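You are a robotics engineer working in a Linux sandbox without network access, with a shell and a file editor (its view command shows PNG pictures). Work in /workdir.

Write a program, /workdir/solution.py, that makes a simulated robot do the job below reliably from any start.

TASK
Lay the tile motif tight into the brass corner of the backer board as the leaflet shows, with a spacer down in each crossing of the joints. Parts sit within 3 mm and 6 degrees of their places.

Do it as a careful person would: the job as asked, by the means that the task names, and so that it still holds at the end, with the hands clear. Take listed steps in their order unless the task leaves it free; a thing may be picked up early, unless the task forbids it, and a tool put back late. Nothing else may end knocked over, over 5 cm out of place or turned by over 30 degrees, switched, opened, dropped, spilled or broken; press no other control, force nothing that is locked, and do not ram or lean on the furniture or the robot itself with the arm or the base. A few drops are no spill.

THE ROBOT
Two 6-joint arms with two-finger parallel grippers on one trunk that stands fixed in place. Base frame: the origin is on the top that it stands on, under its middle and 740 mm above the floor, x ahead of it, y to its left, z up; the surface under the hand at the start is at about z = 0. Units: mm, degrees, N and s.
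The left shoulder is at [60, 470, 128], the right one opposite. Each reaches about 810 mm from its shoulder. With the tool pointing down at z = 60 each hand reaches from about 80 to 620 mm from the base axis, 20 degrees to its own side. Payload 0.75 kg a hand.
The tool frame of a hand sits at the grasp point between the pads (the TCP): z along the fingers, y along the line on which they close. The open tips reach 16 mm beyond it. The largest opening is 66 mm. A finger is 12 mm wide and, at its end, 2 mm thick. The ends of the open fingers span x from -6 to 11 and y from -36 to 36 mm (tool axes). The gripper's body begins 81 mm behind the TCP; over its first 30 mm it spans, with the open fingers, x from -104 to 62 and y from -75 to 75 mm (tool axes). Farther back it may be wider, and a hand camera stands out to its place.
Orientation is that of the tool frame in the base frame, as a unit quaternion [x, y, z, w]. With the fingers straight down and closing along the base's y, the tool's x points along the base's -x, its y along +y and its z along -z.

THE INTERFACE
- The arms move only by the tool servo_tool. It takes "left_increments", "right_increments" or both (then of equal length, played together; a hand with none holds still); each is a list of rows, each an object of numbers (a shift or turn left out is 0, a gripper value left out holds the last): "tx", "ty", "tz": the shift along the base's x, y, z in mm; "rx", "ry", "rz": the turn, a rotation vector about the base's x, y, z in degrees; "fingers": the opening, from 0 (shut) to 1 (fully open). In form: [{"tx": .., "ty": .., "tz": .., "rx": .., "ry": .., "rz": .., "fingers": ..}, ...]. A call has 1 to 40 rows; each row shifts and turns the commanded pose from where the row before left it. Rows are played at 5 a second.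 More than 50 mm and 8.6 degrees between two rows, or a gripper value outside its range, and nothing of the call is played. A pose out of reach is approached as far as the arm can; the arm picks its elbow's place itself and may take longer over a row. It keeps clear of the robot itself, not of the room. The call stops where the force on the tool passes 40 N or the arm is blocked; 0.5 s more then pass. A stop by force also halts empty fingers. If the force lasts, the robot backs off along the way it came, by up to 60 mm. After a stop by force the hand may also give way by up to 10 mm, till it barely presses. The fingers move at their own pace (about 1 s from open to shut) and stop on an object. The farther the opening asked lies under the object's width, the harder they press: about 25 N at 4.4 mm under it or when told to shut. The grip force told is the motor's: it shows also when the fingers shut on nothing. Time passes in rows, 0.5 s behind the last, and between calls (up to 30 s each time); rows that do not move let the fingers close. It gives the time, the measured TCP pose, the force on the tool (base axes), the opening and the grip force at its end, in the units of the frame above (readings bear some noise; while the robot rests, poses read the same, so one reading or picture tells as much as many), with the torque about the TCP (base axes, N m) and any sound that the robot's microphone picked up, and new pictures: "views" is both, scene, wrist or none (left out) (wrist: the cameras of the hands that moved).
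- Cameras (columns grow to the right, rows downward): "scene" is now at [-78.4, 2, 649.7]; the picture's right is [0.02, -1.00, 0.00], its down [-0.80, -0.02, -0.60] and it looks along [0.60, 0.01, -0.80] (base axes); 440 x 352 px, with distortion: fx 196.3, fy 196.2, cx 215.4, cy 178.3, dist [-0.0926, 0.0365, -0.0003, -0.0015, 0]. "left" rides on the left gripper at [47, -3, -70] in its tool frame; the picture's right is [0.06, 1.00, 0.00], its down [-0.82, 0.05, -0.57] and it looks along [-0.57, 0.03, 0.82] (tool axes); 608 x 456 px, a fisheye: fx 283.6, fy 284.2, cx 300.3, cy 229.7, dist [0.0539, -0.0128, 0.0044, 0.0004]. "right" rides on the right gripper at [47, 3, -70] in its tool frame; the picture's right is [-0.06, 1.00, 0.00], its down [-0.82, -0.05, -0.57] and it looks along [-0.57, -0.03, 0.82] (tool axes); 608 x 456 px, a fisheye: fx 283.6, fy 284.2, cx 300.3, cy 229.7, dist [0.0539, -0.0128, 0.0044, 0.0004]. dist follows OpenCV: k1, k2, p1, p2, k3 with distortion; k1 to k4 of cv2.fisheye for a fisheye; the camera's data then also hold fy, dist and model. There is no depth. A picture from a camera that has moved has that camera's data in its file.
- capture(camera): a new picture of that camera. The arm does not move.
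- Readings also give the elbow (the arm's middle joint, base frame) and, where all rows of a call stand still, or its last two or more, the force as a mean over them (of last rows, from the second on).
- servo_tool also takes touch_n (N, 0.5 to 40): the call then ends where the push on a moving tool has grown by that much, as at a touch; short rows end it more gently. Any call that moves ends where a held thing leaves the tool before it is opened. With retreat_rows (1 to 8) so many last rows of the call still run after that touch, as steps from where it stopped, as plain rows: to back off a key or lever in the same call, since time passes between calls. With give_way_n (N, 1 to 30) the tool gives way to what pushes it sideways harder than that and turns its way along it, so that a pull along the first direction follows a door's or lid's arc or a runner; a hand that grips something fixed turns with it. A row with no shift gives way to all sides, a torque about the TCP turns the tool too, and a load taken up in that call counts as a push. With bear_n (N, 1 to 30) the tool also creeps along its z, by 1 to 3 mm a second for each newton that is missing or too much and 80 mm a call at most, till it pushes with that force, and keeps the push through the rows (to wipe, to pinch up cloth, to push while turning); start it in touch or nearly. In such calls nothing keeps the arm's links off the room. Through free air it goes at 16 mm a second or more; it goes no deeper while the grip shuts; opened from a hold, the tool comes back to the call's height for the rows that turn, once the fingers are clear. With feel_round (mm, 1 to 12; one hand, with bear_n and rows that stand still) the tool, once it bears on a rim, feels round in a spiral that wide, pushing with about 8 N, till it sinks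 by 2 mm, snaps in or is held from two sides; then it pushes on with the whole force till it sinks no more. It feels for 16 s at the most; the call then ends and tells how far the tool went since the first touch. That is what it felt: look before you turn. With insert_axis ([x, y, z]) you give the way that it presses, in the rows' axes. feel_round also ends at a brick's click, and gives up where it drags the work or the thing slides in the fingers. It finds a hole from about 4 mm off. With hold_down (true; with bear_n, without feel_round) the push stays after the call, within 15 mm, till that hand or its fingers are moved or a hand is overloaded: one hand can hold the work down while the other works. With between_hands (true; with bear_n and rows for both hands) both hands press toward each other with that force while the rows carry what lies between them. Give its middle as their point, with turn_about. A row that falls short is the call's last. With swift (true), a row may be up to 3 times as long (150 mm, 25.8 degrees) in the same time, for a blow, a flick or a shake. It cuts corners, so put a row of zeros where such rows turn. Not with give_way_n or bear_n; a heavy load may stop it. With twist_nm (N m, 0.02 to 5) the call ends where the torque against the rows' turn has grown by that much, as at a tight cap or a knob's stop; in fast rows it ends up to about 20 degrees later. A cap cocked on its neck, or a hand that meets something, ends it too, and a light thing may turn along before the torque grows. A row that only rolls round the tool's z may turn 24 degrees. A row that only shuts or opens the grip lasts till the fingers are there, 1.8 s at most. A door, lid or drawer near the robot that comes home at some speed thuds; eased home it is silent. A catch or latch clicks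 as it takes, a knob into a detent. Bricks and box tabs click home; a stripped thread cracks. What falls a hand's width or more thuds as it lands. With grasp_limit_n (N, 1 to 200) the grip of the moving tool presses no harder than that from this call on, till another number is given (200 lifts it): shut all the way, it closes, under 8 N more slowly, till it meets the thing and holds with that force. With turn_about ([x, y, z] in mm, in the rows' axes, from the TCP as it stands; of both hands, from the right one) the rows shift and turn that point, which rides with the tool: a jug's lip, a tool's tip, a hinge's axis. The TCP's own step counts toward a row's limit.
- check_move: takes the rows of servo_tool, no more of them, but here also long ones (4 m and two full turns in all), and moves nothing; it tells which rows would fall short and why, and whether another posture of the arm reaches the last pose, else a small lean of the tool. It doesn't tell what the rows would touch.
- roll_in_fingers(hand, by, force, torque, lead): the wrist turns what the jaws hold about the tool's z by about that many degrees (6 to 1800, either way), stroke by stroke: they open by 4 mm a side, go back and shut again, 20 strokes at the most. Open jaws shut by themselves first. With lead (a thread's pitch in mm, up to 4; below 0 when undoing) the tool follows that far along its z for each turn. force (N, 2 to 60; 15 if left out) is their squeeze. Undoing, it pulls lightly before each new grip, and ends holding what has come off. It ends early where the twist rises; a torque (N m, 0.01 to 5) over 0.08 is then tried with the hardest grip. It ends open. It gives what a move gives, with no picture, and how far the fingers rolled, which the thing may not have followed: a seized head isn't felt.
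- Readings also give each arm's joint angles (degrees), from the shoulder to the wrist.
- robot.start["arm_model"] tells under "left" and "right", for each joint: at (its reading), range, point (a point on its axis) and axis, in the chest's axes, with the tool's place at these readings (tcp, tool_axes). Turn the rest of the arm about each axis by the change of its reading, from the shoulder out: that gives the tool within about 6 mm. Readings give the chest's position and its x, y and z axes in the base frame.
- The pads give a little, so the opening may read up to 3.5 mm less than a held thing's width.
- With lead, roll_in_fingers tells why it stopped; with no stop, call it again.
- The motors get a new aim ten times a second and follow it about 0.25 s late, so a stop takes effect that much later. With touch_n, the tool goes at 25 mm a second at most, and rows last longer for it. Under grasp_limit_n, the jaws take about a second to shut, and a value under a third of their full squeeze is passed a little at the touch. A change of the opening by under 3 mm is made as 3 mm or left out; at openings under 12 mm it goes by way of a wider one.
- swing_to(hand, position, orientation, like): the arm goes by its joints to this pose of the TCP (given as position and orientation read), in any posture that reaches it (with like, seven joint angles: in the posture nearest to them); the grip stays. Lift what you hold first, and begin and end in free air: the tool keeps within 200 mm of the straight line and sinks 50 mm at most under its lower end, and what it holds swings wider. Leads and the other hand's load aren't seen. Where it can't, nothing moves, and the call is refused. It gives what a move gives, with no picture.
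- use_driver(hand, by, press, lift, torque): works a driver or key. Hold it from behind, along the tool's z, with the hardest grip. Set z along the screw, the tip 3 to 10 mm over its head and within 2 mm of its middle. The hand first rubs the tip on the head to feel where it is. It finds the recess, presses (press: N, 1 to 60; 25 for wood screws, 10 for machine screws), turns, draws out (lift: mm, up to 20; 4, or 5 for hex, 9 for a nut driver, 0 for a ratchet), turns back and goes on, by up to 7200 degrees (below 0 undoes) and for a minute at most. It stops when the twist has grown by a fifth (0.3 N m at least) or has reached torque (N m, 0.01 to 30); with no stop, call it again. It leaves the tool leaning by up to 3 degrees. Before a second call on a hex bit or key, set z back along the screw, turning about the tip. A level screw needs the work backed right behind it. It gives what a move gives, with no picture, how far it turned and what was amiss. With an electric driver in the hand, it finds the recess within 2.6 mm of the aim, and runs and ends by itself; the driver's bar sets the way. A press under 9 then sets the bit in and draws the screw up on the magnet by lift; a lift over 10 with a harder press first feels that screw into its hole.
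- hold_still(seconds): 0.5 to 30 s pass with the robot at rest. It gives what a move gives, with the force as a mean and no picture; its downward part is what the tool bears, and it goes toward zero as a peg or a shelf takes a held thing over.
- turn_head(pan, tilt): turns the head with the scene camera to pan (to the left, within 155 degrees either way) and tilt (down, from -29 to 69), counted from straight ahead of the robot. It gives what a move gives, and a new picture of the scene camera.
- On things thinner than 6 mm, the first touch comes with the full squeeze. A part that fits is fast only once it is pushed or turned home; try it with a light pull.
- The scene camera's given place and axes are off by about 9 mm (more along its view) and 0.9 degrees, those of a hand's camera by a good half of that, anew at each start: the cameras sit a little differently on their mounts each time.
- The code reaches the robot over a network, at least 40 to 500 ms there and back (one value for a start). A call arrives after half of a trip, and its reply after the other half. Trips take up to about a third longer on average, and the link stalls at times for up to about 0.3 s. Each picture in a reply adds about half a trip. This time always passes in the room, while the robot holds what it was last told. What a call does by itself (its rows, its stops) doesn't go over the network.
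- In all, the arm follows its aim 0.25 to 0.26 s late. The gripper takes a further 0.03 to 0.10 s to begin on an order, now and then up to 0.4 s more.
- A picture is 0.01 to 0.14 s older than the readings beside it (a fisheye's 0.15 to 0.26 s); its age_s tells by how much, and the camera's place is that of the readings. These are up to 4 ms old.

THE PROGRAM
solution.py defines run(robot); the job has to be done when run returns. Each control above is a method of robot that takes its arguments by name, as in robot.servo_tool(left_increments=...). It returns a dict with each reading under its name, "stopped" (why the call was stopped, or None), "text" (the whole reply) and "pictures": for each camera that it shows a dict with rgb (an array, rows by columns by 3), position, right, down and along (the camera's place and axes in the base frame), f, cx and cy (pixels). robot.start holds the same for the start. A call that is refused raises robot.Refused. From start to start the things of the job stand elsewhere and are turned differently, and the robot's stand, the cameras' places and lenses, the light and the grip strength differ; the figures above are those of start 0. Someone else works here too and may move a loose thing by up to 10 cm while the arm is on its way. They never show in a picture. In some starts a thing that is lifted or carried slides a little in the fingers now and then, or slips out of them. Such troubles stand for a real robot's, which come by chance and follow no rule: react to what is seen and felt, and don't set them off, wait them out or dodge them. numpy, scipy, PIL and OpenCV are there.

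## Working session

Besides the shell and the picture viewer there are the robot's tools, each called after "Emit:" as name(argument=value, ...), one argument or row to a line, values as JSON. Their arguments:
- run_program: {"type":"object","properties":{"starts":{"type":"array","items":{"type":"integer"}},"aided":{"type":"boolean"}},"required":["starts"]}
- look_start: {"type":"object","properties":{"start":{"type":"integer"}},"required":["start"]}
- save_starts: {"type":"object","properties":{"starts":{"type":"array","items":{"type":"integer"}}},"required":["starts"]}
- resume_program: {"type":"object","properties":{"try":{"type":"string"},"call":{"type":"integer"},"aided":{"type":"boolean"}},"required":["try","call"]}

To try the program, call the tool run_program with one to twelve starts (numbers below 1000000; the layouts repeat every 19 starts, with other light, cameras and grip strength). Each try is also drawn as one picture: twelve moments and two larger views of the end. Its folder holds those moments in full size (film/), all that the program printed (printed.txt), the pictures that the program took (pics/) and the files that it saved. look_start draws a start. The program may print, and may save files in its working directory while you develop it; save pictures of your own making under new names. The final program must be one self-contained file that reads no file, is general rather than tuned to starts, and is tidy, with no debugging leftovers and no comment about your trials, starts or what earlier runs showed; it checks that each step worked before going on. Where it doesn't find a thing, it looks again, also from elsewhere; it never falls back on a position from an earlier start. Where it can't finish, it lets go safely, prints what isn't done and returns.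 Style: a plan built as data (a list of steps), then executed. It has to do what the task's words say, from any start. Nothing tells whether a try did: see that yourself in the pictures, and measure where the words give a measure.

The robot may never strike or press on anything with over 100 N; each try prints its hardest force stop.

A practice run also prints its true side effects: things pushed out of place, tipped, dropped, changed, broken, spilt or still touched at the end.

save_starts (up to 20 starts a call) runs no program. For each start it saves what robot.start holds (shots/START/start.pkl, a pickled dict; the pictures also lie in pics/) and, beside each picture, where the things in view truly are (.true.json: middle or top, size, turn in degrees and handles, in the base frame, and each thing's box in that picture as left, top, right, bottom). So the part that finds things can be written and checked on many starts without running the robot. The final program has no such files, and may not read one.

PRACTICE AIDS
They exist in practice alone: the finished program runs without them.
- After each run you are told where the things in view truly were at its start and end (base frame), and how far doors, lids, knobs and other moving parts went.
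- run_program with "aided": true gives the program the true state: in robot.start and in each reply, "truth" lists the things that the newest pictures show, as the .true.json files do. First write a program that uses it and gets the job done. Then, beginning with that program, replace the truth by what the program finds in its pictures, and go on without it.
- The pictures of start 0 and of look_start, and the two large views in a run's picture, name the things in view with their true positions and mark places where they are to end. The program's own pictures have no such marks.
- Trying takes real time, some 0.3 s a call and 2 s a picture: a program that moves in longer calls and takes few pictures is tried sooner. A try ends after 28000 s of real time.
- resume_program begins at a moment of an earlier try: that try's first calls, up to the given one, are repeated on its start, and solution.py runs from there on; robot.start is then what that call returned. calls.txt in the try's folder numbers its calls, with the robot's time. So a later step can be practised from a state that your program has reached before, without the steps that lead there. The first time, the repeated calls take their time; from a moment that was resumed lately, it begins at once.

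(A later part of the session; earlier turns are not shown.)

```bash
cd /workdir && cat src/a_geometry.py src/b_vision.py
```

```text
"""Lays a 3 x 3 tile motif into the brass corner of a backer board and sets its four spacers.

Everything is found by fitting the known shapes of the parts to camera pictures. The same fits
calibrate the arms, whose readings are a few degrees off. Units: mm and degrees, base frame.
"""
import contextlib
import itertools

import cv2
import numpy as np
from scipy.linalg import block_diag
from scipy.ndimage import binary_fill_holes
from scipy.optimize import linear_sum_assignment
from scipy.spatial.transform import Rotation

# ---------------------------------------------------------------------------------- geometry

UP = np.array([0.0, 0.0, 1.0])
RAD = np.pi / 180
ANY_WAY = (0, 90, 180, 270)


def unit(v):
    v = np.asarray(v, float)
    return v / (np.linalg.norm(v, axis=-1, keepdims=True) + 1e-12)


def wrap(angle, period=360.0):
    return (angle + period / 2) % period - period / 2


def rot_x(a):
    c, s = np.cos(a * RAD), np.sin(a * RAD)
    return np.array([[1.0, 0, 0], [0, c, -s], [0, s, c]])


def rot_y(a):
    c, s = np.cos(a * RAD), np.sin(a * RAD)
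    return np.array([[c, 0, s], [0, 1.0, 0], [-s, 0, c]])


def rot_z(a):
    c, s = np.cos(a * RAD), np.sin(a * RAD)
    return np.array([[c, -s, 0], [s, c, 0], [0, 0, 1.0]])


def rot_of(vector):
    return cv2.Rodrigues(np.asarray(vector, float) * RAD)[0]


def vector_of(rot):
    return Rotation.from_matrix(rot).as_rotvec() / RAD


def pose(position=(0, 0, 0), rot=None):
    out = np.eye(4)
    out[:3, 3] = position
    if rot is not None:
        out[:3, :3] = rot
    return out


def inv(frame):
    return pose(-frame[:3, :3].T @ frame[:3, 3], frame[:3, :3].T)


def apply(frame, points):
    return np.asarray(points, float) @ frame[:3, :3].T + frame[:3, 3]


def shifted(frame, by):
    return pose(frame[:3, 3] + by, frame[:3, :3])


def from_twist(twist):
    return pose(twist[:3], rot_of(twist[3:]))


def to_twist(frame):
    return np.r_[frame[:3, 3], vector_of(frame[:3, :3])]


def step_between(a, b):
    """The shift and the turn, both in base axes, that take pose a to pose b."""
    return np.r_[b[:3, 3] - a[:3, 3], vector_of(b[:3, :3] @ a[:3, :3].T)]


def stepped(frame, step):
    return pose(frame[:3, 3] + step[:3], rot_of(step[3:]) @ frame[:3, :3])


def yaw_of(frame):
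    return np.arctan2(frame[1, 0] - frame[0, 1], frame[0, 0] + frame[1, 1]) / RAD


def tilt_of(frame):
    return np.arccos(np.clip(frame[2, 2], -1, 1)) / RAD


def flat(x, y, z, yaw):
    return pose((x, y, z), rot_z(yaw))


def pointing_down(yaw, lean=0.0):
    """Tool axes: the hand camera faces along yaw, and the fingers lean that way by lean."""
    return rot_z(yaw) @ rot_y(180 - lean)


def grid(*axes):
    return np.stack(np.meshgrid(*axes, indexing="ij"), -1).reshape(-1, len(axes))


def variance(*sigmas):
    return np.diag(np.square(np.hstack(sigmas), dtype=float))


def box_distance(points, low, high):
    """Signed distance of points from an axis-aligned box."""
    d = np.maximum(np.asarray(low) - points, points - np.asarray(high))
    return np.linalg.norm(np.maximum(d, 0), axis=-1) + np.minimum(d.max(-1), 0)


def box_hides(eye, points, low, high):
    """Whether an axis-aligned box lies between the eye and each of the points."""
    ray = points - eye
    ray = np.where(np.abs(ray) < 1e-9, 1e-9, ray)
    a, b = (np.asarray(low) - eye) / ray, (np.asarray(high) - eye) / ray
    near, far = np.minimum(a, b).max(-1), np.maximum(a, b).min(-1)
    return (near < far) & (far > 0) & (near < 1 - 0.5 / np.linalg.norm(ray, axis=-1))


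# ---------------------------------------------------------------------------------- pictures

TABLE_RGB = np.array([115.0, 130.0, 100.0])


def above(x, level, soft):
    return np.clip((x - level) / (2 * soft) + 0.5, 0, 1)


def below(x, level, soft):
    return 1 - above(x, level, soft)


# How well a colour fits each class, from r = log(R/G), b = log(B/G) and the brightness l,
# in a picture that is balanced on the green of the table.
COLOURS = {
    "blue": lambda r, b, l: above(b - r, 0.26, 0.08) * above(b, 0.1, 0.06) * above(r, -0.6, 0.1),
    "teal": lambda r, b, l: below(r, -0.36, 0.1) * below(b, 0.1, 0.08) * above(b - r, 0.1, 0.1),
    "yellow": lambda r, b, l: below(b, -0.68, 0.12) * below(r, 0.5, 0.08) * above(r, 0.03, 0.05)
    * below(b + 1.3 * r, -0.3, 0.12),
    "orange": lambda r, b, l: np.maximum(
        above(r + 0.35 * b, 0.2, 0.06) * below(b + 0.3 * r, 0.02, 0.06),
        above(r, 0.09, 0.03) * above(r + b, 0.04, 0.02) * below(b, 0.03, 0.03) * above(l, 0.75, 0.1)),
    "table": lambda r, b, l: below(r, 0.5, 0.08) * above(r, -0.35, 0.08) * below(b, -0.15, 0.05),
    "wood": lambda r, b, l: above(r, 0.09, 0.03) * below(r, 0.48, 0.08) * below(b, -0.22, 0.05)
    * above(b + 1.3 * r, -0.35, 0.12),
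    "grey": lambda r, b, l: neutral(r, b) * above(l, 0.55, 0.15) * below(l, 1.75, 0.2),
    "white": lambda r, b, l: neutral(r, b) * (0.6 * above(l, 0.8, 0.15) + 0.4 * above(l, 1.4, 0.2)),
    "dark": lambda r, b, l: below(np.hypot(r - 0.03, b + 0.04), 0.2, 0.08) * below(l, 0.85, 0.2),
}
# These may mirror a window, and then show only as pale faces beside dark joints.
GLAZES = ("blue", "teal", "yellow")


def neutral(r, b):
    return below(np.abs(r - 0.04), 0.09, 0.04) * below(np.abs(b + 0.07), 0.16, 0.05)


def colour_fit(name, rgb):
    c = np.log(rgb + 8)
    return COLOURS[name](c[..., 0] - c[..., 1], c[..., 2] - c[..., 1], rgb[..., 1] / TABLE_RGB[1])


class View:
    """A picture with its lens, its camera's pose and what the robot itself hides in it."""

    def __init__(self, picture, gain=None):
        self.focal = np.array([picture["f"], picture["fy"]])
        self.middle = np.array([picture["cx"], picture["cy"]])
        self.dist = np.asarray(picture["dist"], float)
        self.fisheye = picture["model"] == "fisheye"
        axes = np.array([picture["right"], picture["down"], picture["along"]], float).T
        self.pose = pose(picture["position"], Rotation.from_matrix(axes).as_matrix())
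        raw = np.asarray(picture["rgb"], np.float32)[..., :3]
        self.gain = self.balance(raw, gain)
        self.rgb = (raw * self.gain).astype(np.float32)
        # Where the sensor is at its limit, warm colours are redder than they show.
        warm = below(self.rgb[..., 2] / (self.rgb[..., 1] + 1), 0.63, 0.05)
        self.rgb[..., 0] *= 1 + 0.2 * above(raw[..., 0], 250, 4) * warm
        self.glare = above(raw.min(-1), 235, 10)
        self.hidden = np.zeros(raw.shape[:2], np.float32)
        if self.fisheye:
            self.hidden[:] = 1
            cv2.circle(self.hidden, tuple(int(v) for v in self.middle), 312, 0, -1)
        self.maps = {}

    @staticmethod
    def balance(raw, earlier):
        c = raw[::3, ::3].reshape(-1, 3) + 1
        r, b = np.log(c[:, 0] / c[:, 1]), np.log(c[:, 2] / c[:, 1])
        table = c[(r < -0.04) & (r > -0.3) & (b < -0.14) & (b > -0.5) & (c[:, 1] > 45)]
        if earlier is not None and len(table) < 3000:
            return earlier
        if len(table) < 30:
            return np.ones(3)
        hue = np.median(table / table[:, 1:2], axis=0)
        return TABLE_RGB / (hue * np.percentile(table[:, 1], 60))

    def colour(self, name, blur=1):
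        """How well each pixel fits a colour class."""
        if (name, blur) not in self.maps:
            self.maps[name, blur] = (colour_fit(name, self.rgb).astype(np.float32) if blur == 1
                                     else cv2.blur(self.colour(name), (blur, blur)))
        return self.maps[name, blur]

    def pixels(self, p):
        """Pixels of points given in the camera's frame."""
        k = self.dist
        if self.fisheye:
            radius = np.hypot(p[..., 0], p[..., 1]) + 1e-9
            angle = np.arctan2(radius, p[..., 2])
            s = angle * angle
            bent = angle * (1 + s * (k[0] + s * (k[1] + s * (k[2] + s * k[3]))))
            return p[..., :2] * (bent / radius)[..., None] * self.focal + self.middle
        depth = np.maximum(p[..., 2], 1.0)
        x, y = np.clip(p[..., 0] / depth, -3, 3), np.clip(p[..., 1] / depth, -3, 3)
        s = x * x + y * y
        g = 1 + s * (k[0] + s * (k[1] + s * k[4]))
        bent = np.stack([x * g + 2 * k[2] * x * y + k[3] * (s + 2 * x * x),
                         y * g + k[2] * (s + 2 * y * y) + 2 * k[3] * x * y], -1)
        return bent * self.focal + self.middle

    @property
    def eye(self):
        return self.pose[:3, 3]

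    def scale_at(self, point):
        """Pixels to the millimetre at a point."""
        return self.focal[0] / np.linalg.norm(point - self.eye)

    def project(self, points):
        return self.pixels(apply(inv(self.pose), points))

    def rays(self, pixels):
        """Unit directions of pixels in the base frame."""
        d = (np.asarray(pixels, float).reshape(-1, 2) - self.middle) / self.focal
        if self.fisheye:
            k, bent = self.dist, np.linalg.norm(d, axis=1) + 1e-9
            angle = bent
            for _ in range(8):
                s = angle * angle
                angle = bent / (1 + s * (k[0] + s * (k[1] + s * (k[2] + s * k[3]))))
            local = np.c_[d * (np.sin(angle) / bent)[:, None], np.cos(angle)]
        else:
            local = np.c_[d, np.ones(len(d))]
            for _ in range(12):
                local[:, :2] += d - (self.pixels(local) - self.middle) / self.focal
        return unit(local) @ self.pose[:3, :3].T

    def on_plane(self, pixels, height):
        rays = self.rays(pixels)
        reach = (height - self.pose[2, 3]) / np.minimum(rays[:, 2], -0.02)
        return self.pose[:3, 3] + rays * reach[:, None]

    @staticmethod
    def sample(image, pixels, outside=0.0):
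        uv = np.asarray(pixels, np.float32)
        if not uv.size:
            return np.zeros(uv.shape[:-1] + image.shape[2:])
        rows = uv.reshape(-1, uv.shape[-2], 2)
        out = cv2.remap(image, rows[..., 0], rows[..., 1], cv2.INTER_LINEAR,
                        borderMode=cv2.BORDER_CONSTANT, borderValue=(outside,) * 3)
        return out.reshape(uv.shape[:-1] + image.shape[2:])

    def shows(self, pixels):
        return self.sample(self.hidden, pixels, 1.0) < 0.05

    def hide(self, points, margin=2):
        """Masks the convex hull of points."""
        hull = cv2.convexHull(np.clip(self.project(points), -999, 1999).astype(np.float32))
        hull = hull.round().astype(np.int32)
        cv2.fillConvexPoly(self.hidden, hull, 1)
        cv2.polylines(self.hidden, [hull], True, 1, 2 * margin + 1)


# ---------------------------------------------------------------------------------- edge fits

class Body:
    """A rigid thing, which may ride on a parent.

    doubt is the covariance of its shift and turn in the parent's axes, before a fit and after.
    """

    boxes = ()
    fringe = 0.0

    def __init__(self, frame, parent=None):
        self.parent = parent
        self.pose = frame
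        self.doubt = self.doubt_after = np.zeros((6, 6))
        self.seen = self.expected = self.match = 0
        self.sides = {}

    @property
    def pose(self):
        return self.local if self.parent is None else self.parent.pose @ self.local

    @pose.setter
    def pose(self, frame):
        self.local = frame if self.parent is None else inv(self.parent.pose) @ frame

    @property
    def position(self):
        return self.pose[:3, 3]

    @property
    def share(self):
        """The part of its expected edges that the last fit found."""
        return self.seen / max(self.expected, 1)

    def ride_on(self, parent):
        frame = self.pose
        self.parent = parent
        self.pose = frame

    def lines(self, eye):
        """The edges seen from the eye: (from, to, inward direction, colour within, name)."""
        return []

    def samples(self, view):
        """Own points along the edges, their pixels, outward normals, colours and edge names."""
        frame = self.pose
        a, b, within, colours, names = map(np.array, zip(*self.lines(apply(inv(frame), view.eye))))
        ends = view.project(apply(frame, [a, (a + b) / 2, b]))
        length = np.linalg.norm(np.diff(ends, axis=0), axis=2).sum(0)
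        counts = np.clip(length / 4, 3, 45).astype(int)
        margins = np.minimum(0.3, 3 / np.maximum(length, 1))
        along = np.concatenate([np.linspace(m, 1 - m, n) for m, n in zip(margins, counts)])
        line = np.repeat(np.arange(len(a)), counts)
        points = a[line] + along[:, None] * (b - a)[line]
        uv, ahead, inside = view.project(
            apply(frame, [points, points + 0.1 * unit(b - a)[line], points + 0.1 * within[line]]))
        normal = unit(ahead - uv)[:, ::-1] * (1, -1)
        normal *= -np.sign((normal * (inside - uv)).sum(1))[:, None]
        return points, uv, normal, colours[line], names[line]

    def play(self, view, points, found, normal):
        """By how many pixels the edges that were found may fairly miss their samples."""
        return np.zeros(len(points))

    def distance(self, points):
        local = apply(inv(self.pose), points)
        return np.min([box_distance(local, *box) for box in self.boxes], axis=0)

    def hides(self, eye, points):
        to_local = inv(self.pose)
        eye, points = apply(to_local, eye), apply(to_local, points)
        return np.any([box_hides(eye, points, *box) for box in self.boxes], axis=0)


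def rectangle(half_x, half_y):
    return [(-half_x, -half_y), (half_x, -half_y), (half_x, half_y), (-half_x, half_y)]


def outline(eye, corners, top, foot, colours, grazing=0.0):
    """Silhouette lines of an upright prism whose corners run anticlockwise.

    The foot of a face that is seen at a slope under grazing is left out.
    """
    lines = []
    colours = [colours] * len(corners) if isinstance(colours, str) else colours
    for i, (a, b) in enumerate(zip(corners, corners[1:] + corners[:1])):
        inward = unit([a[1] - b[1], b[0] - a[0], 0])
        outside = (a - eye[:2]) @ inward[:2]
        if not 0 < outside < grazing * (eye[2] - foot):
            z = foot if outside > 0 else top
            lines.append(((*a, z), (*b, z), inward, colours[i], str(i)))
    return lines


def edge_samples(view, body, others=()):
    """The samples of a body's edges that nothing hides."""
    samples = body.samples(view)
    points, uv, normal = samples[:3]
    keep = view.shows(uv + 2 * normal) & view.shows(uv - 2 * normal)
    lifted = apply(body.pose, points) + UP * 0.7
    for other in others:
        if other is not body:
            keep &= ~other.hides(view.eye, lifted)
    return [values[keep] for values in samples]


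def match_edges(view, uv, normal, colours, window):
    """Looks along each normal for the border of the colour within. Gives offsets and weights."""
    if not len(uv):
        return np.zeros(0), np.zeros(0)
    pad = 4
    offsets = np.arange(-window - pad, window + pad + 1)
    at = uv[:, None] + offsets[None, :, None] * normal[:, None]
    side = np.c_[normal[:, 1], -normal[:, 0]][:, None] * 1.2
    rgb = sum(view.sample(view.rgb, at + k * side) for k in (-1, 0, 1)) / 3
    count = 2 * window + 1

    def part(values, k):
        return values[:, pad + k:pad + k + count]

    inner, outer = (part(rgb, -2) + part(rgb, -3)) / 2, (part(rgb, 2) + part(rgb, 3)) / 2
    change = np.linalg.norm(np.log(inner + 15) - np.log(outer + 15), axis=-1)
    way = unit(inner - outer)
    slope = [((part(rgb, k - 1) - part(rgb, k + 1)) * way).sum(-1) for k in (-1, 0, 1)]
    score = above(change, 0.22, 0.14) * ((slope[1] >= slope[0]) & (slope[1] > slope[2]))
    score *= np.clip(slope[1] / (np.linalg.norm(inner - outer, axis=-1) + 1e-6), 0, 0.7) / 0.7
    free = view.shows(at)
    score *= part(free, -2) & part(free, 2)
    for name in set(colours):
        rows = colours == name
        alike = colour_fit(name, outer[rows])
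        brighter = inner[rows][..., 1] > outer[rows][..., 1]
        if name == "white":
            alike = np.where(brighter, 0.3 * alike, 1.0)
        elif name in ("wood", "grey"):
            alike = np.where(inner[rows][..., 1] > 1.25 * outer[rows][..., 1], 0.3 * alike, alike)
        elif name == "dark":
            alike = np.where(brighter, alike, 0.3 * alike)
        suits = colour_fit(name, inner[rows]) * (1 - 0.9 * alike)
        if name in GLAZES:
            pale = inner[rows].min(-1)
            suits = np.maximum(suits, above(pale, 95, 10) * below(outer[rows].max(-1), 0.5 * pale, 10))
        score[rows] *= suits
    best = (score * np.exp(-0.5 * (offsets[pad:-pad] / (window + 0.5)) ** 2)).argmax(1)
    rows = np.arange(len(uv))
    before, peak, after = (s[rows, best] for s in slope)
    fine = np.clip(0.5 * (before - after) / np.minimum(before - 2 * peak + after, -1e-6), -1, 1)
    return best - window + fine, above(score[rows, best], 0.25, 0.15)


def fit(view, bodies, windows, blockers=(), prior=None, pivot=None, guess=()):
    """Moves the bodies, and with a prior also the camera, onto the picture's edges.

    prior is the covariance of the camera's step about the pivot and of the first bodies' steps,
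    and guess what these begin as. Gives all the steps and their covariance.
    """
    pivot = view.eye.copy() if pivot is None else pivot
    doubt = block_diag(np.zeros((6, 6)), *(body.doubt for body in bodies))
    if prior is not None:
        doubt[:len(prior), :len(prior)] = prior
    belief = np.linalg.inv(doubt + 1e-8 * np.eye(len(doubt)))
    first, first_camera = [b.local for b in bodies], view.pose
    state = np.r_[guess, np.zeros(len(doubt) - len(guess))].reshape(-1, 6)

    def take_steps():
        view.pose = pose(pivot) @ from_twist(state[0]) @ pose(-pivot) @ first_camera
        for moved, frame, step in zip(bodies, first, state[1:]):
            moved.local = stepped(frame, step)

    take_steps()
    for window in windows:
        matches = []
        for body in bodies:
            points, uv, normal, colours, names = edge_samples(view, body, [*bodies, *blockers])
            reach = max(window, int(body.fringe * view.scale_at(body.position)))
            offset, weight = match_edges(view, uv, normal, colours, reach)
            found = uv + offset[:, None] * normal
            play = body.play(view, points, found, normal)
            matches.append((points, found, normal, weight, play, names, names[:, None] == names))
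        for scale in np.maximum(window * np.array([1.0, 0.6, 0.35, 0.2]), 0.6):
            stiffness, pull = belief.copy(), -belief @ state.ravel()
            for body, (points, found, normal, weight, play, names, alike) in zip(bodies, matches):
                world = apply(body.pose, points)
                local = apply(inv(view.pose), world)
                uv = view.pixels(local)
                miss = ((found - uv) * normal).sum(1)
                slope = ((view.pixels(local + 0.01 * np.eye(3)[:, None]) - uv) * normal).sum(2).T
                slope = slope @ view.pose[:3, :3].T / 0.01
                rows = np.zeros((len(points),) + state.shape)
                rows[:, 0] = -np.c_[slope, np.cross(world - pivot - state[0, :3], slope) * RAD]
                mover = body
                while mover in bodies:
                    axes = np.eye(3) if mover.parent is None else mover.parent.pose[:3, :3]
                    turn = np.cross(world - mover.position, slope) * RAD
                    rows[:, 1 + bodies.index(mover)] = np.c_[slope @ axes, turn @ axes]
                    mover = mover.parent
                rows = rows.reshape(len(points), state.size)
                w = weight / (1 + (miss / (scale + play)) ** 2) ** 2
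                w /= 0.3 + (0.03 + 0.3 * play ** 2) * (alike @ w) + 0.1 * scale ** 2
                stiffness += rows.T @ (rows * w[:, None])
                pull += rows.T @ (miss * w)
                good = (weight > 0.3) & (np.abs(miss) < 1.2 + play)
                body.seen, body.expected = int(good.sum()), len(points)
                body.sides = {name: int(good[names == name].sum()) for name in set(names)}
            state += np.linalg.solve(stiffness, pull).reshape(state.shape)
            take_steps()
    covariance = np.linalg.inv(stiffness)
    for i, body in enumerate(bodies, 1):
        body.doubt_after = covariance[6 * i:6 * i + 6, 6 * i:6 * i + 6]
    return state.ravel(), covariance


def contrast(view, at, normal, colours, reach):
    """How much better each sample's colour fits within its edge than outside, and if it shows."""
    inner, outer = at - normal * reach, at + normal * reach
    gain = np.zeros(at.shape[:-1])
    for name in set(colours):
        rows, image = colours == name, view.colour(name, int(reach) | 1)
        gain[:, rows] = view.sample(image, inner[:, rows]) - view.sample(image, outer[:, rows])
    shown = view.shows(inner) & view.shows(outer)
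    return gain * shown, shown


def gathered(view, bodies, blockers, count):
    """About so many samples of the bodies' edges: base-frame points, normals and colours."""
    samples = [edge_samples(view, body, [*bodies, *blockers]) for body in bodies]
    points = np.vstack([apply(body.pose, own[0]) for body, own in zip(bodies, samples)])
    some = slice(None, None, max(len(points) // count, 1))
    return [points[some]] + [np.concatenate([own[k] for own in samples])[some] for k in (2, 3)]


def search(view, bodies, frames, span, step, blockers=()):
    """Tries the first body, with its riders, at these poses, each shifted level by up to span.

    Gives the best pose near each of them, the best first.
    """
    first, found = bodies[0].local, []
    steps = np.arange(-round(span / step), round(span / step) + 1) * step
    shifts = grid(steps, steps, [0.0])
    for frame in frames:
        bodies[0].pose = frame
        points, normal, colours = gathered(view, bodies, blockers, 40 * len(bodies))
        score = np.zeros(1)
        if len(points) >= 8:
            reach = max(step * view.scale_at(frame[:3, 3]), 1.5)
            gain, shown = contrast(view, view.project(points + shifts[:, None]), normal, colours, reach)
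            score = gain.sum(1) / (shown.sum(1) + 10)
        found.append((score.max(), shifted(frame, shifts[score.argmax()])))
    bodies[0].local = first
    return [frame for _, frame in sorted(found, key=lambda pair: -pair[0])]


def align(view, bodies, prior, pivot):
    """Draws steps of the camera about the pivot, and gives those that suit the picture best."""
    points, normal, colours = gathered(view, bodies, (), 150)
    chance, belief = np.random.default_rng(0), np.linalg.inv(prior)
    best = np.zeros((1, 6))
    for spread, reach in ((1.2, 12), (0.5, 7), (0.25, 4), (0.12, 3)):
        steps = chance.multivariate_normal(np.zeros(6), prior * spread ** 2, 1500)
        steps += best[np.arange(len(steps)) % len(best)]
        rots = Rotation.from_rotvec(steps[:, 3:] * RAD).as_matrix()
        at = view.project((points - pivot - steps[:, None, :3]) @ rots + pivot)
        score = contrast(view, at, normal, colours, reach)[0].sum(1) - ((steps @ belief) * steps).sum(1) / 2
        best = steps[np.argsort(-score)[:10]]
    return best[0]
```

```bash
cd /workdir && cat src/c_things.py src/d_arm.py
```

```text
# ---------------------------------------------------------------------------------- the things

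TIP = np.array([3.6, 0.0, 16.3])
TILE, TILE_HEIGHT, PITCH = 50.0, 10.0, 53.0
BACKER_TOP, RAIL_TOP, RAIL = 26.0, 36.0, 78.5
DISC, KNOB, KNOB_TOP, BLADE, BLADE_DEPTH = 13.0, 6.0, 17.0, 8.0, 7.0


def finger_section(height):
    """The x span of a finger, and its y span outward from the jaw, at a height above its tip."""
    return ((TIP[0] - 5 - 0.358 * height, TIP[0] + 5 + 0.205 * height),
            (0.098 * height - 0.07, 1.43 + 0.42 * height))


def finger_corner(opening, side, height, i, j):
    xs, ys = finger_section(height)
    return (xs[i], side * (opening / 2 + ys[j]), TIP[2] - height)


def finger_points(opening, sides=(-1, 1)):
    """Points on the fingers, in the tool frame."""
    points = []
    for height in (0, 3, 6, 9, 12, 16, 20, 25, 30, 36, 44, 52, 62, 74, 86):
        (x0, x1), ys = finger_section(height)
        points += [(x, side * (opening / 2 + y), TIP[2] - height)
                   for x in np.linspace(x0, x1, 4) for y in ys for side in sides]
    return np.array(points)


# The slide rail, the motor's housing, the camera and the wrist, in the tool frame.
HAND_POINTS = np.vstack([grid(np.linspace(-35, 30, 3), np.linspace(-75, 75, 7), (-81, -111)),
                         grid((-104, -75, -45), (-35, 0, 35), (-95, -135)),
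                         grid((45, 66), (-24, 0, 24), (-67, -100)),
                         grid((-45, 45), (-45, 45), (-150, -200))])
WHOLE_HAND = np.vstack([HAND_POINTS, finger_points(66)[::9]])


class Fingers(Body):
    """Both fingers of a hand, in the tool frame."""

    def __init__(self, frame, opening):
        super().__init__(frame)
        self.opening = opening

    def lines(self, eye):
        lines = []
        for side in (-1, 1):
            for a, b, within, name in (((0, 0, 0), (55, 0, 0), (1, 0, 0), "far"),
                                       ((0, 0, 0), (0, 1, 0), (0, 0, -1), "end"),
                                       ((0, 1, 1), (32, 1, 1), (0, -side, 0), "near")):
                lines.append((finger_corner(self.opening, side, *a),
                              finger_corner(self.opening, side, *b), within, "dark", f"{name}{side}"))
        return lines

    def mask(self, view):
        heights = (0, 10, 20, 30, 40, 50, 60, 72, 85)
        for side in (-1, 1):
            for span in zip(heights, heights[1:]):
                points = [finger_corner(self.opening, side, height, i, j)
                          for height in span for i in (0, 1) for j in (0, 1)]
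                if span[0] >= 40:
                    points += [(x, y + side * 40, z) for x, y, z in points]
                view.hide(apply(self.pose, points))


class Board(Body):
    """A board, with its frame on the table under its middle."""

    def __init__(self, frame, half_x, half_y, height, colour):
        super().__init__(frame)
        self.corners, self.height, self.colour = rectangle(half_x, half_y), height, colour
        self.boxes = [((-half_x, -half_y, 0), (half_x, half_y, height))]
        self.vertices = grid(*zip(*self.boxes[0]))

    def lines(self, eye):
        return outline(eye, self.corners, self.height, self.height, self.colour)

    def within(self, points):
        """How far points lie inside its outline, seen from above."""
        return -box_distance(apply(inv(self.pose), points)[..., :2], *self.corners[::2])


class Rails(Body):
    """The brass corner, at -x, +y of the backer board on which it rides."""

    OUTER = RAIL + 12
    boxes = [((-OUTER, RAIL, BACKER_TOP), (100, OUTER, RAIL_TOP)),
             ((-OUTER, -100, BACKER_TOP), (-RAIL, OUTER, RAIL_TOP))]

    def lines(self, eye):
        inner, outer = RAIL + 0.15, self.OUTER - 0.15
        corners = [(-outer, -99.7), (-inner, -99.7), (-inner, inner), (99.7, inner), (99.7, outer),
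                   (-outer, outer)]
        return outline(eye, corners, RAIL_TOP + 0.1, BACKER_TOP, "yellow", grazing=0.4)

    def mask(self, view, margin):
        for low, high in self.boxes:
            along = np.subtract(high, low) * (np.subtract(high, low) > 50) / 8
            for i in range(8):
                view.hide(apply(self.pose, grid(*zip(low + i * along, high - (7 - i) * along))), margin)


class Tile(Body):
    """A tile, with its frame at the middle of its face. A corner tile is white at -x, +y."""

    fringe = 1.5
    boxes = [((-25, -25, -TILE_HEIGHT), (25, 25, 0))]
    vertices = grid((-25, 25), (-25, 25), (-TILE_HEIGHT, 0))
    hull = grid(np.linspace(-25, 25, 5), np.linspace(-25, 25, 5), (-TILE_HEIGHT, 0))

    def __init__(self, frame, kind):
        super().__init__(frame)
        self.kind, self.slot = kind, None

    def lines(self, eye):
        colours = ["blue", "blue", "white", "white"] if self.kind == "corner" else self.kind
        lines = outline(eye, rectangle(25, 25), 0, -self.fringe / 2, colours)
        if self.kind == "corner":
            lines.append(((-22, -22, 0), (22, 22, 0), unit([1, -1, 0]), "blue", "split"))
        return lines

    def play(self, view, points, found, normal):
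        """The glaze runs a little way down the sides, and it may glint along the face's rim."""
        scale = view.scale_at(self.position)
        side, face = view.project(apply(self.pose, [points, points * (1, 1, 0)]))
        across = np.array([-3, 2, 3 + 1.3 * scale])[:, None, None] * normal
        inner, rim, beyond = view.sample(view.rgb, found + across).min(-1)
        glints = rim > 1.3 * np.maximum(inner, beyond) + 10
        return np.abs(((side - face) * normal).sum(1)) + 1.2 * scale * glints

    def face_fit(self, view):
        """How much of its face, as far as that shows, has its colour."""
        points = grid(*[np.linspace(-21, 21, 7)] * 2, [0])
        if self.kind == "corner":
            points = points[points[:, 0] > points[:, 1]]
        pixels = view.project(apply(self.pose, points))
        colour = view.colour("blue" if self.kind == "corner" else self.kind)
        return view.sample(colour, pixels)[view.shows(pixels)].sum() / (view.shows(pixels).sum() + 1e-6)

    def mask(self, view, margin=2):
        view.hide(apply(self.pose, self.hull), margin)

    def left_at(self, frame):
        """Its like, as it comes to rest when it is let go of at a pose."""
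        return Tile(frame, self.kind)

    def rate(self, view, blockers=()):
        """How well it explains a view to which it has just been fitted, from 0 to 1."""
        return self.share


def ring(radius, z, count=24):
    angles = np.arange(count) * 2 * np.pi / count
    return np.c_[radius * np.cos(angles), radius * np.sin(angles), np.full(count, z)]


class Spacer(Body):
    """A spacer, with its frame under the middle of its disc and its knob along z."""

    kind, slot = "spacer", None
    blade = np.vstack([grid((-BLADE, BLADE), (-1.2, 1.2), (0, 1.6 - BLADE_DEPTH)),
                       grid((-BLADE, BLADE), (-0.2, 0.2), [-BLADE_DEPTH])])
    parts = {"disc": np.vstack([ring(DISC, 0, 32), ring(DISC, 2, 32)]),
             "knob": np.vstack([ring(KNOB, 2), ring(KNOB, KNOB_TOP - 1), ring(KNOB - 1, KNOB_TOP)]),
             "blade x": blade, "blade y": blade[:, [1, 0, 2]]}
    vertices = hull = np.vstack(list(parts.values()))

    def samples(self, view):
        frame, found = self.pose, []
        pixels = {name: view.project(apply(frame, part)).astype(np.float32)
                  for name, part in self.parts.items()}
        order = {name: cv2.convexHull(uv, returnPoints=False).ravel() for name, uv in pixels.items()}
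        rims = {name: pixels[name][order[name]] for name in pixels}
        normals = {name: unit(np.roll(rim, -1, 0) - rim)[:, ::-1] * (1, -1)
                   for name, rim in rims.items()}
        for name, rim in rims.items():
            sides = np.linalg.norm(np.roll(rim, -1, 0) - rim, axis=1) + 1e-6
            ends = np.cumsum(sides)
            count = int(np.clip(ends[-1] / (1.5 if "blade" in name else 2.5), 8, 90))
            at = (np.arange(count) + 0.5) * ends[-1] / count
            side = np.searchsorted(ends, at)
            along = (1 - (ends[side] - at) / sides[side])[:, None]
            corners = self.parts[name][order[name]]
            points = corners[side] + along * (np.roll(corners, -1, 0) - corners)[side]
            uv = view.project(apply(frame, points))
            keep = np.ones(count, bool)
            for other in set(rims) - {name}:
                for probe in (uv, uv + 2.5 * normals[name][side]):
                    keep &= ((probe[:, None] - rims[other]) * normals[other]).sum(2).max(1) > 0.5
            quarter = (np.arctan2(*normals[name][side].T) // (np.pi / 2)).astype(int)
            found.append((points[keep], uv[keep], normals[name][side][keep],
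                          np.full(count, "orange")[keep],
                          np.array([f"{name} {k}" for k in quarter])[keep]))
        return [np.concatenate(values) for values in zip(*found)]

    def distance(self, points):
        local = apply(inv(self.pose), points)
        flat_points = np.stack([np.hypot(local[..., 0], local[..., 1]), local[..., 2]], -1)
        drums = [(DISC, 0, 2), (BLADE, -BLADE_DEPTH, 0), (KNOB, 2, KNOB_TOP)]
        return np.min([box_distance(flat_points, (-r, a), (r, b)) for r, a, b in drums], axis=0)

    def hides(self, eye, points):
        middle = apply(self.pose, (0, 0, 4))
        rays = unit(points - eye)
        reach = rays @ (middle - eye)
        near = np.linalg.norm(eye + rays * reach[:, None] - middle, axis=1) < DISC + 3
        return near & (reach < np.linalg.norm(points - eye, axis=1) + DISC)

    def mask(self, view, margin=2):
        for part in self.parts.values():
            view.hide(apply(self.pose, part), margin)

    def left_at(self, frame):
        """Its like, as it comes to rest when it is let go of at a pose."""
        tilt = 0 if tilt_of(frame) < 15 else 54.5 if tilt_of(frame) < 68 else 116
        rot = rot_z(np.arctan2(frame[1, 2], frame[0, 2]) / RAD) @ rot_y(tilt)
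        return Spacer(resting(self.vertices, rot, *frame[:2, 3], apply(frame, self.vertices)[:, 2].min()))

    def rate(self, view, blockers=()):
        """How well its silhouette and its edges suit the orange round it, from 0 to 1."""
        middle = view.project(apply(self.pose, (0, 0, 4)))
        half = int(24 * view.scale_at(self.position))
        corner = middle.round() - half
        pixels = corner + grid(np.arange(2 * half), np.arange(2 * half))[:, ::-1]
        drawn = np.zeros((2 * half, 2 * half), np.uint8)
        for part in self.parts.values():
            points = apply(self.pose, part)
            for other in blockers:
                if other is not self and other.distance(self.position) < 40:
                    points = points[~other.hides(view.eye, points + UP)]
            if len(points) > 2:
                uv = cv2.convexHull((view.project(points) - corner).astype(np.float32))
                cv2.fillConvexPoly(drawn, (uv * 16).astype(np.int32), 255, shift=4)
        rows = pixels.reshape(2 * half, 2 * half, 2)
        shown = view.shows(rows) & (view.sample(view.glare, rows) < 0.5)
        orange = view.sample(view.colour("orange"), rows)
        both = np.minimum(drawn / 255, orange)[shown].sum()
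        return 0.75 * both / (np.maximum(drawn / 255, orange)[shown].sum() + 1) + 0.25 * self.share


# A spacer stands on its cross or its knob, or lies on its rim and one blade, two blades or its knob.
SPACER_RESTS = ([rot_z(a) @ rot_y(tilt) for tilt in (0, 180) for a in range(0, 90, 18)]
                + [rot_z(a) @ rot_y(tilt) @ rot_z(spin) for a in range(0, 360, 15)
                   for tilt, spin in ((44.4, 45), (54.5, 0), (116, 0), (116, 30), (116, 60))])


def resting(vertices, rot, x, y, height):
    """The pose in which a thing that is turned by rot touches a level top."""
    return pose((x, y, height - (vertices @ rot[2]).min()), rot)


# ---------------------------------------------------------------------------------- the arms

JOINTS = [0, 1, 3, 4, 5, 6]
UPPER_ARM_BEND = 11.31
STRAIGHTEST_ELBOW, STRAIGHTEST_WRIST = 36.0, 12.0
OVERREACH = np.array([5, 5, 16, 5, 6, 5])


class Trouble(Exception):
    """A step did not work out."""


class Linkage:
    """The geometry of one arm, in closed form."""

    def __init__(self, start, side):
        model = start["arm_model"][side]
        points = np.array(model["point"], float)
        self.sign = 1 if side == "right" else -1
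        self.shoulder = points[1] + start["chest position"]
        self.lengths = np.linalg.norm(np.diff([*points[[1, 3, 5]], model["tcp"]], axis=0), axis=1)
        self.limits = np.array(model["range"], float)[JOINTS] + (7, -7)
        self.limits[[2, 4], 0] = STRAIGHTEST_ELBOW, STRAIGHTEST_WRIST

    def chain(self, q):
        """The tool's pose, and each joint's axis and a point on it."""
        s, (upper, fore, hand) = self.sign, self.lengths
        waist = rot_z(s * q[0])
        elbow = self.shoulder + waist @ rot_y(q[1] + UPPER_ARM_BEND)[:, 2] * upper
        forearm = waist @ rot_y(q[1] + q[2])
        wrist = elbow + forearm[:, 2] * fore
        rolled = forearm @ rot_z(s * q[3])
        tool = rolled @ rot_y(q[4]) @ rot_z(s * q[5])
        axes = [s * UP, waist[:, 1], waist[:, 1], s * forearm[:, 2], rolled[:, 1], s * tool[:, 2]]
        return (pose(wrist + tool[:, 2] * hand, tool), np.array(axes),
                np.array([self.shoulder, self.shoulder, elbow, wrist, wrist, wrist]))

    def tool(self, q):
        return self.chain(q)[0]

    def jacobian(self, q):
        tool, axes, points = self.chain(q)
        return np.c_[np.cross(axes, tool[:3, 3] - points) * RAD, axes].T

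    def loads(self, q):
        """The weight that each joint bears, about 1 at the most."""
        tool, axes, points = self.chain(q)
        shoulder, _, elbow, wrist = points[:4]
        middles = np.array([shoulder + elbow, elbow + wrist, 1.3 * wrist + 0.7 * tool[:3, 3]]) / 2
        borne = np.array([[0, 0, 0], [1, 0.9, 1], [0, 0.9, 1], [0, 0, 1], [0, 0, 1], [0, 0, 0]])
        lever = borne @ middles - borne.sum(1)[:, None] * points
        return (np.cross(lever, -UP) * axes).sum(1) / (1, 1000, 500, 70, 70, 1)

    def solve(self, frame):
        """The elbow-up joint angles for a pose, with the arm straight if it is too far."""
        s, (upper, fore, hand) = self.sign, self.lengths
        w = frame[:3, 3] - frame[:3, 2] * hand - self.shoulder
        span = np.clip(np.linalg.norm(w), 50, upper + fore - 0.01)
        bearing = np.arctan2(w[1], w[0]) / RAD
        lift = np.arccos((upper ** 2 + span ** 2 - fore ** 2) / (2 * upper * span))
        q1 = (np.arctan2(np.hypot(w[0], w[1]), w[2]) - lift) / RAD - UPPER_ARM_BEND
        inner = np.arccos((upper ** 2 + fore ** 2 - span ** 2) / (2 * upper * fore)) / RAD
        q2 = 180 - inner + UPPER_ARM_BEND
        m = (rot_z(bearing) @ rot_y(q1 + q2)).T @ frame[:3, :3]
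        return np.array([s * bearing, q1, q2, s * np.arctan2(m[1, 2], m[0, 2]) / RAD,
                         np.arccos(np.clip(m[2, 2], -1, 1)) / RAD,
                         s * np.arctan2(m[2, 1], -m[2, 0]) / RAD])

    def room(self, q):
        """How far each joint is from the end of its useful range."""
        return np.minimum(q - self.limits[:, 0], self.limits[:, 1] - q)

    def base_room(self, q):
        """How much nearer the hand may come to the arm's own base."""
        x, y, z = (apply(self.tool(q), WHOLE_HAND) - self.shoulder).T
        return np.hypot(np.hypot(x, y) - 55, np.maximum(z + 98, 0)).min() - 84


class Servo:
    """Learns how far the joints come to rest from their aim, by friction and by their load."""

    def __init__(self, linkage):
        self.linkage = linkage
        # Shift and turn from the motors' aim to the command; friction; its growth; sag.
        self.terms = np.r_[0, 0, -8.3, 0.9 * linkage.sign, 0.75, 0,
                           0.12, 0.45, 0.27, 0.12, 0.2, 0.17, 0.9, 0.2, -1.5, -0.5, -0.3, -0.1]
        self.doubt = np.diag(np.r_[1, 1, 1.5, [0.15] * 3, 0.05, 0.15, 0.08, 0.05, 0.06, 0.06,
                                   0.2, 0.1, 0.2, 0.2, 0.3, 0.2] ** 2)

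    def rows(self, q, ways):
        load = self.linkage.loads(q)
        return np.c_[np.diag(ways), np.diag(ways * np.abs(load))[:, 1:3], np.diag(load)[:, 1:5]]

    def lag(self, q, ways):
        return self.rows(q, ways) @ self.terms[6:]

    def command(self, aim):
        return shifted(self.linkage.tool(aim), self.terms[:3]) @ pose(rot=rot_of(self.terms[3:6]))

    def aim(self, command):
        return self.linkage.solve(shifted(command, -self.terms[:3]) @ pose(rot=rot_of(-self.terms[3:6])))

    def learn(self, command, q, ways):
        """Takes in where the joints that have just slid, in these ways, came to rest."""
        slid, aim = ways != 0, self.aim(command)
        back = np.linalg.inv(self.linkage.jacobian(aim))
        rows = np.c_[back[:, :3], back[:, 3:] @ command[:3, :3], self.rows(q, ways)][slid]
        miss = (aim - q - self.lag(q, ways))[slid]
        spread = rows @ self.doubt @ rows.T + np.diag(0.2 ** 2 + miss ** 2 / 4)
        gain = self.doubt @ rows.T @ np.linalg.inv(spread)
        self.terms = self.terms + gain @ miss
        self.doubt = self.doubt - gain @ rows @ self.doubt


class Arm:
    """One arm. Its poses are true ones: the readings, corrected by what its camera has shown."""

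    LEVERS = np.array([9.0, 8.0, 6.0, 3.5, 3.5, 0.6])
    FULL_OPENING = 66.0

    def __init__(self, robot, side):
        self.robot, self.side = robot, side
        self.linkage = Linkage(robot.start, side)
        self.servo = Servo(self.linkage)
        self.offsets = np.zeros(12)
        self.rest_error = (np.eye(4), np.zeros(6))
        self.extra_lag = np.zeros((3, 6))
        self.ways = np.zeros(6, int)
        self.held = self.gain = None
        self.held_width = self.push_error = 0.0
        self.parked, self.setbacks = False, []
        self.take(robot.start)
        self.command = self.reading
        self.camera = inv(self.reading) @ View(self.picture).pose

    def take(self, reply):
        """Takes in a reply's readings."""
        def value(name):
            return np.array(reply[f"{self.side}_{name}"], float)

        self.reading = pose(value("position"), Rotation.from_quat(value("orientation")).as_matrix())
        q, noise = value("joint angles")[JOINTS], np.repeat((0.1, 0.12), 3)
        rows = self.linkage.jacobian(q) / noise[:, None]
        miss = step_between(self.linkage.tool(q), self.reading) / noise
        self.q = q + np.linalg.solve(rows.T @ rows + np.eye(6) / 0.035 ** 2, rows.T @ miss)
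        self.opening, self.grip_force = float(value("opening")), float(value("grip_force"))
        self.lift_force = value("wrist_force")[2]
        self.picture = (reply.get("pictures") or {}).get(self.side)
        self.pose = stepped(self.model(), self.error_near(self.model()))

    def bend(self, q):
        """How far the joints truly lie from their readings."""
        sag = np.zeros(6)
        sag[[1, 2, 4]] = self.offsets[9:]
        return self.offsets[:6] + sag * self.linkage.loads(q)

    def model(self, q=None):
        q = self.q if q is None else q
        return shifted(self.linkage.tool(q + self.bend(q)), self.offsets[6:9])

    def model_rows(self):
        """How the tool's pose changes with each offset."""
        rows = self.linkage.jacobian(self.q + self.bend(self.q))
        return np.c_[rows, np.eye(6)[:, :3], (rows * self.linkage.loads(self.q))[:, [1, 2, 4]]]

    def error_near(self, frame):
        """What the last picture left unexplained, as far as it still holds at a pose."""
        where, error = self.rest_error
        return error * np.exp(-np.sum((step_between(where, frame) / np.repeat((90, 40), 3)) ** 2))

    def saw_itself_at(self, frame):
        self.rest_error = (frame, step_between(self.model(), frame))
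        self.pose = frame

    def joints_for(self, frame):
        frame = shifted(stepped(frame, -self.error_near(frame)), -self.offsets[6:9])
        q = self.linkage.solve(frame)
        return q - self.bend(q - self.offsets[:6])

    def strain(self, frame):
        """What a pose costs: infinite out of range, more near its ends or where work went wrong."""
        q = self.joints_for(frame)
        room = np.r_[self.linkage.room(q), self.linkage.base_room(q) if q[2] > 125 else np.inf]
        if room.min() < 0:
            return np.inf
        again = sum(np.exp(-np.sum(((q - other) / (6, 12, 14, 20, 18, 40)) ** 2)) for other in self.setbacks)
        return np.sum(np.clip(1 - room / (10, 10, 25, 20, 15, 15, 20), 0, 1) ** 2) + (q[3] / 120) ** 2 + 1.5 * again

    def play(self, aims, opening=None, rest=2, look=False):
        """Sends the motors through these aims."""
        commands = [self.command] + [self.servo.command(aim) for aim in aims]
        steps = []
        for step in map(step_between, commands, commands[1:]):
            parts = int(np.linalg.norm(step[3:]) / 20) + 1
            steps += [step / parts] * parts
        steps += [np.zeros(6)] * rest
        self.command, self.parked = commands[-1], False
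        for first in range(0, len(steps), 40):
            self.send(steps[first:first + 40], opening, look and first + 40 >= len(steps))

    def send(self, steps, opening, look):
        rows = [dict(zip(("tx", "ty", "tz", "rx", "ry", "rz"), map(float, step))) for step in steps]
        if opening is not None:
            rows[0]["fingers"] = float(np.clip(opening / self.FULL_OPENING, 0, 1))
        call = {f"{self.side}_increments": rows}
        if np.any(np.linalg.norm(np.reshape(steps, (-1, 2, 3)), axis=2) > (49, 8.4)):
            call["swift"] = True
        if look:
            call["views"] = "wrist"
        reply = self.robot.servo_tool(**call)
        self.take(reply)
        if reply["stopped"] or "out of reach" in reply["text"]:
            self.command = self.reading
            self.servo.doubt[:6, :6] += np.diag(np.repeat((6.0, 1.0), 3) ** 2)
            raise Trouble(f"the {self.side} arm stopped short: {reply['stopped'] or 'out of reach'}")

    def drive(self, path, **options):
        """Takes the joints along a path, with the aims leading by what friction and load need."""
        if np.any(self.linkage.room(path[-1]) < np.minimum(self.linkage.room(self.q) - 2, -OVERREACH)):
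            raise Trouble(f"a pose is out of the {self.side} arm's range")
        start, aim, aims, at = self.q, self.servo.aim(self.command), [], self.q
        self.extra_lag *= np.exp(-np.sum((path[-1] - start) ** 2) / 30 ** 2)
        driven = np.zeros(6, bool)
        for q in path:
            moves = np.abs(q - at) * self.LEVERS > 0.15
            self.ways = np.where(moves, np.sign(q - at), self.ways).astype(int)
            driven |= moves
            at = np.where(moves, q, at)
            lead = q + self.servo.lag(q, self.ways) + self.extra_lag[self.ways, range(6)]
            if not driven[1]:
                aim[1] = (q + self.servo.lag(q, 0.4 * self.ways))[1]
            aims.append(np.where(driven, lead, aim))
        self.play(aims, **options)
        if self.lift_force < 7:
            slid = (self.q - start) * self.ways > 1.0
            self.servo.learn(self.command, self.q, self.ways * slid)
            lag = self.servo.aim(self.command) - self.q - self.servo.lag(self.q, self.ways)
            change = 0.35 * driven * (lag - self.extra_lag[self.ways, range(6)])
            self.extra_lag[self.ways, range(6)] += change
            self.extra_lag[-self.ways, range(6)] += 0.4 * change

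    def path(self, frames, step):
        """The joint angles that take the tool in straight lines through these poses."""
        path, last = [], self.q
        for frame in frames:
            goal = self.joints_for(frame)
            a, b = self.linkage.tool(last)[:3, 3], self.linkage.tool(goal)[:3, 3]
            count = int(max(np.linalg.norm(b - a) / step, np.abs(goal - last).max() * 2.5 / step)) + 1
            for share in np.arange(1, count + 1) / count:
                q = last + share * (goal - last)
                for _ in range(2):
                    rows, miss = self.linkage.jacobian(q)[:3, :3], a + share * (b - a) - self.linkage.tool(q)[:3, 3]
                    q[:3] += np.linalg.solve(rows.T @ rows + 0.2 * np.eye(3), rows.T @ miss)
                path.append(q)
            path[-1] = last = goal
        return path

    def move(self, *frames, step=12.0, **options):
        self.drive(self.path(frames, step), **options)

    def nudge(self, frame, point=TIP, slack=1.5, step=5.0, **options):
        """A short move that brings one point of the tool exactly to its place at a pose.

        It spares the shoulder, whose friction is high, where that turns the tool by under slack.
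        """
        lever = self.pose[:3, :3] @ point
        rows = self.linkage.jacobian(self.q + self.bend(self.q))
        rows[:3] += np.cross(rows[3:].T * RAD, lever).T
        miss = np.r_[apply(frame, point) - apply(self.pose, point), step_between(self.pose, frame)[3:]]
        if np.linalg.norm(miss[3:]) > 8:
            self.move(frame, step=step, **options)
            return
        weights = np.array([10, 10, 10, 1, 1, 3.0])
        change = np.linalg.solve(rows, miss)
        others = [0, 2, 3, 4, 5]
        spared = np.zeros(6)
        spared[others] = np.linalg.lstsq(rows[:, others] * weights[:, None], miss * weights, None)[0]
        if np.linalg.norm((rows @ spared - miss)[3:]) < slack:
            change = spared
        count = int(max(np.linalg.norm(miss[:3]) / step, np.abs(change).max() / 5)) + 1
        self.drive([self.q + change * k / count for k in range(1, count + 1)], **options)

    def miss(self, frame, point=TIP):
        return apply(frame, point) - apply(self.pose, point)

    def settle(self, frame, level, upright, point=TIP, tries=7):
        """Nudges till a point of the tool is within these tolerances. Tells whether it is."""
        for left in range(tries, -1, -1):
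            miss = self.miss(frame, point)
            if np.hypot(miss[0], miss[1]) < level and abs(miss[2]) < upright:
                return True
            if left:
                self.nudge(frame, point)
        return False

    def set_fingers(self, opening, look=False):
        self.play([], opening=opening, rest=2, look=look)

    def grips(self, width):
        return self.grip_force > 5 and -5 < self.opening - width < 2.5

    def points(self, opening=None):
        """Points on the fingers and on what they hold, in the tool frame."""
        points = finger_points(self.opening if opening is None else opening)
        return np.vstack([points, apply(self.held.local, self.held.hull)]) if self.held else points
```

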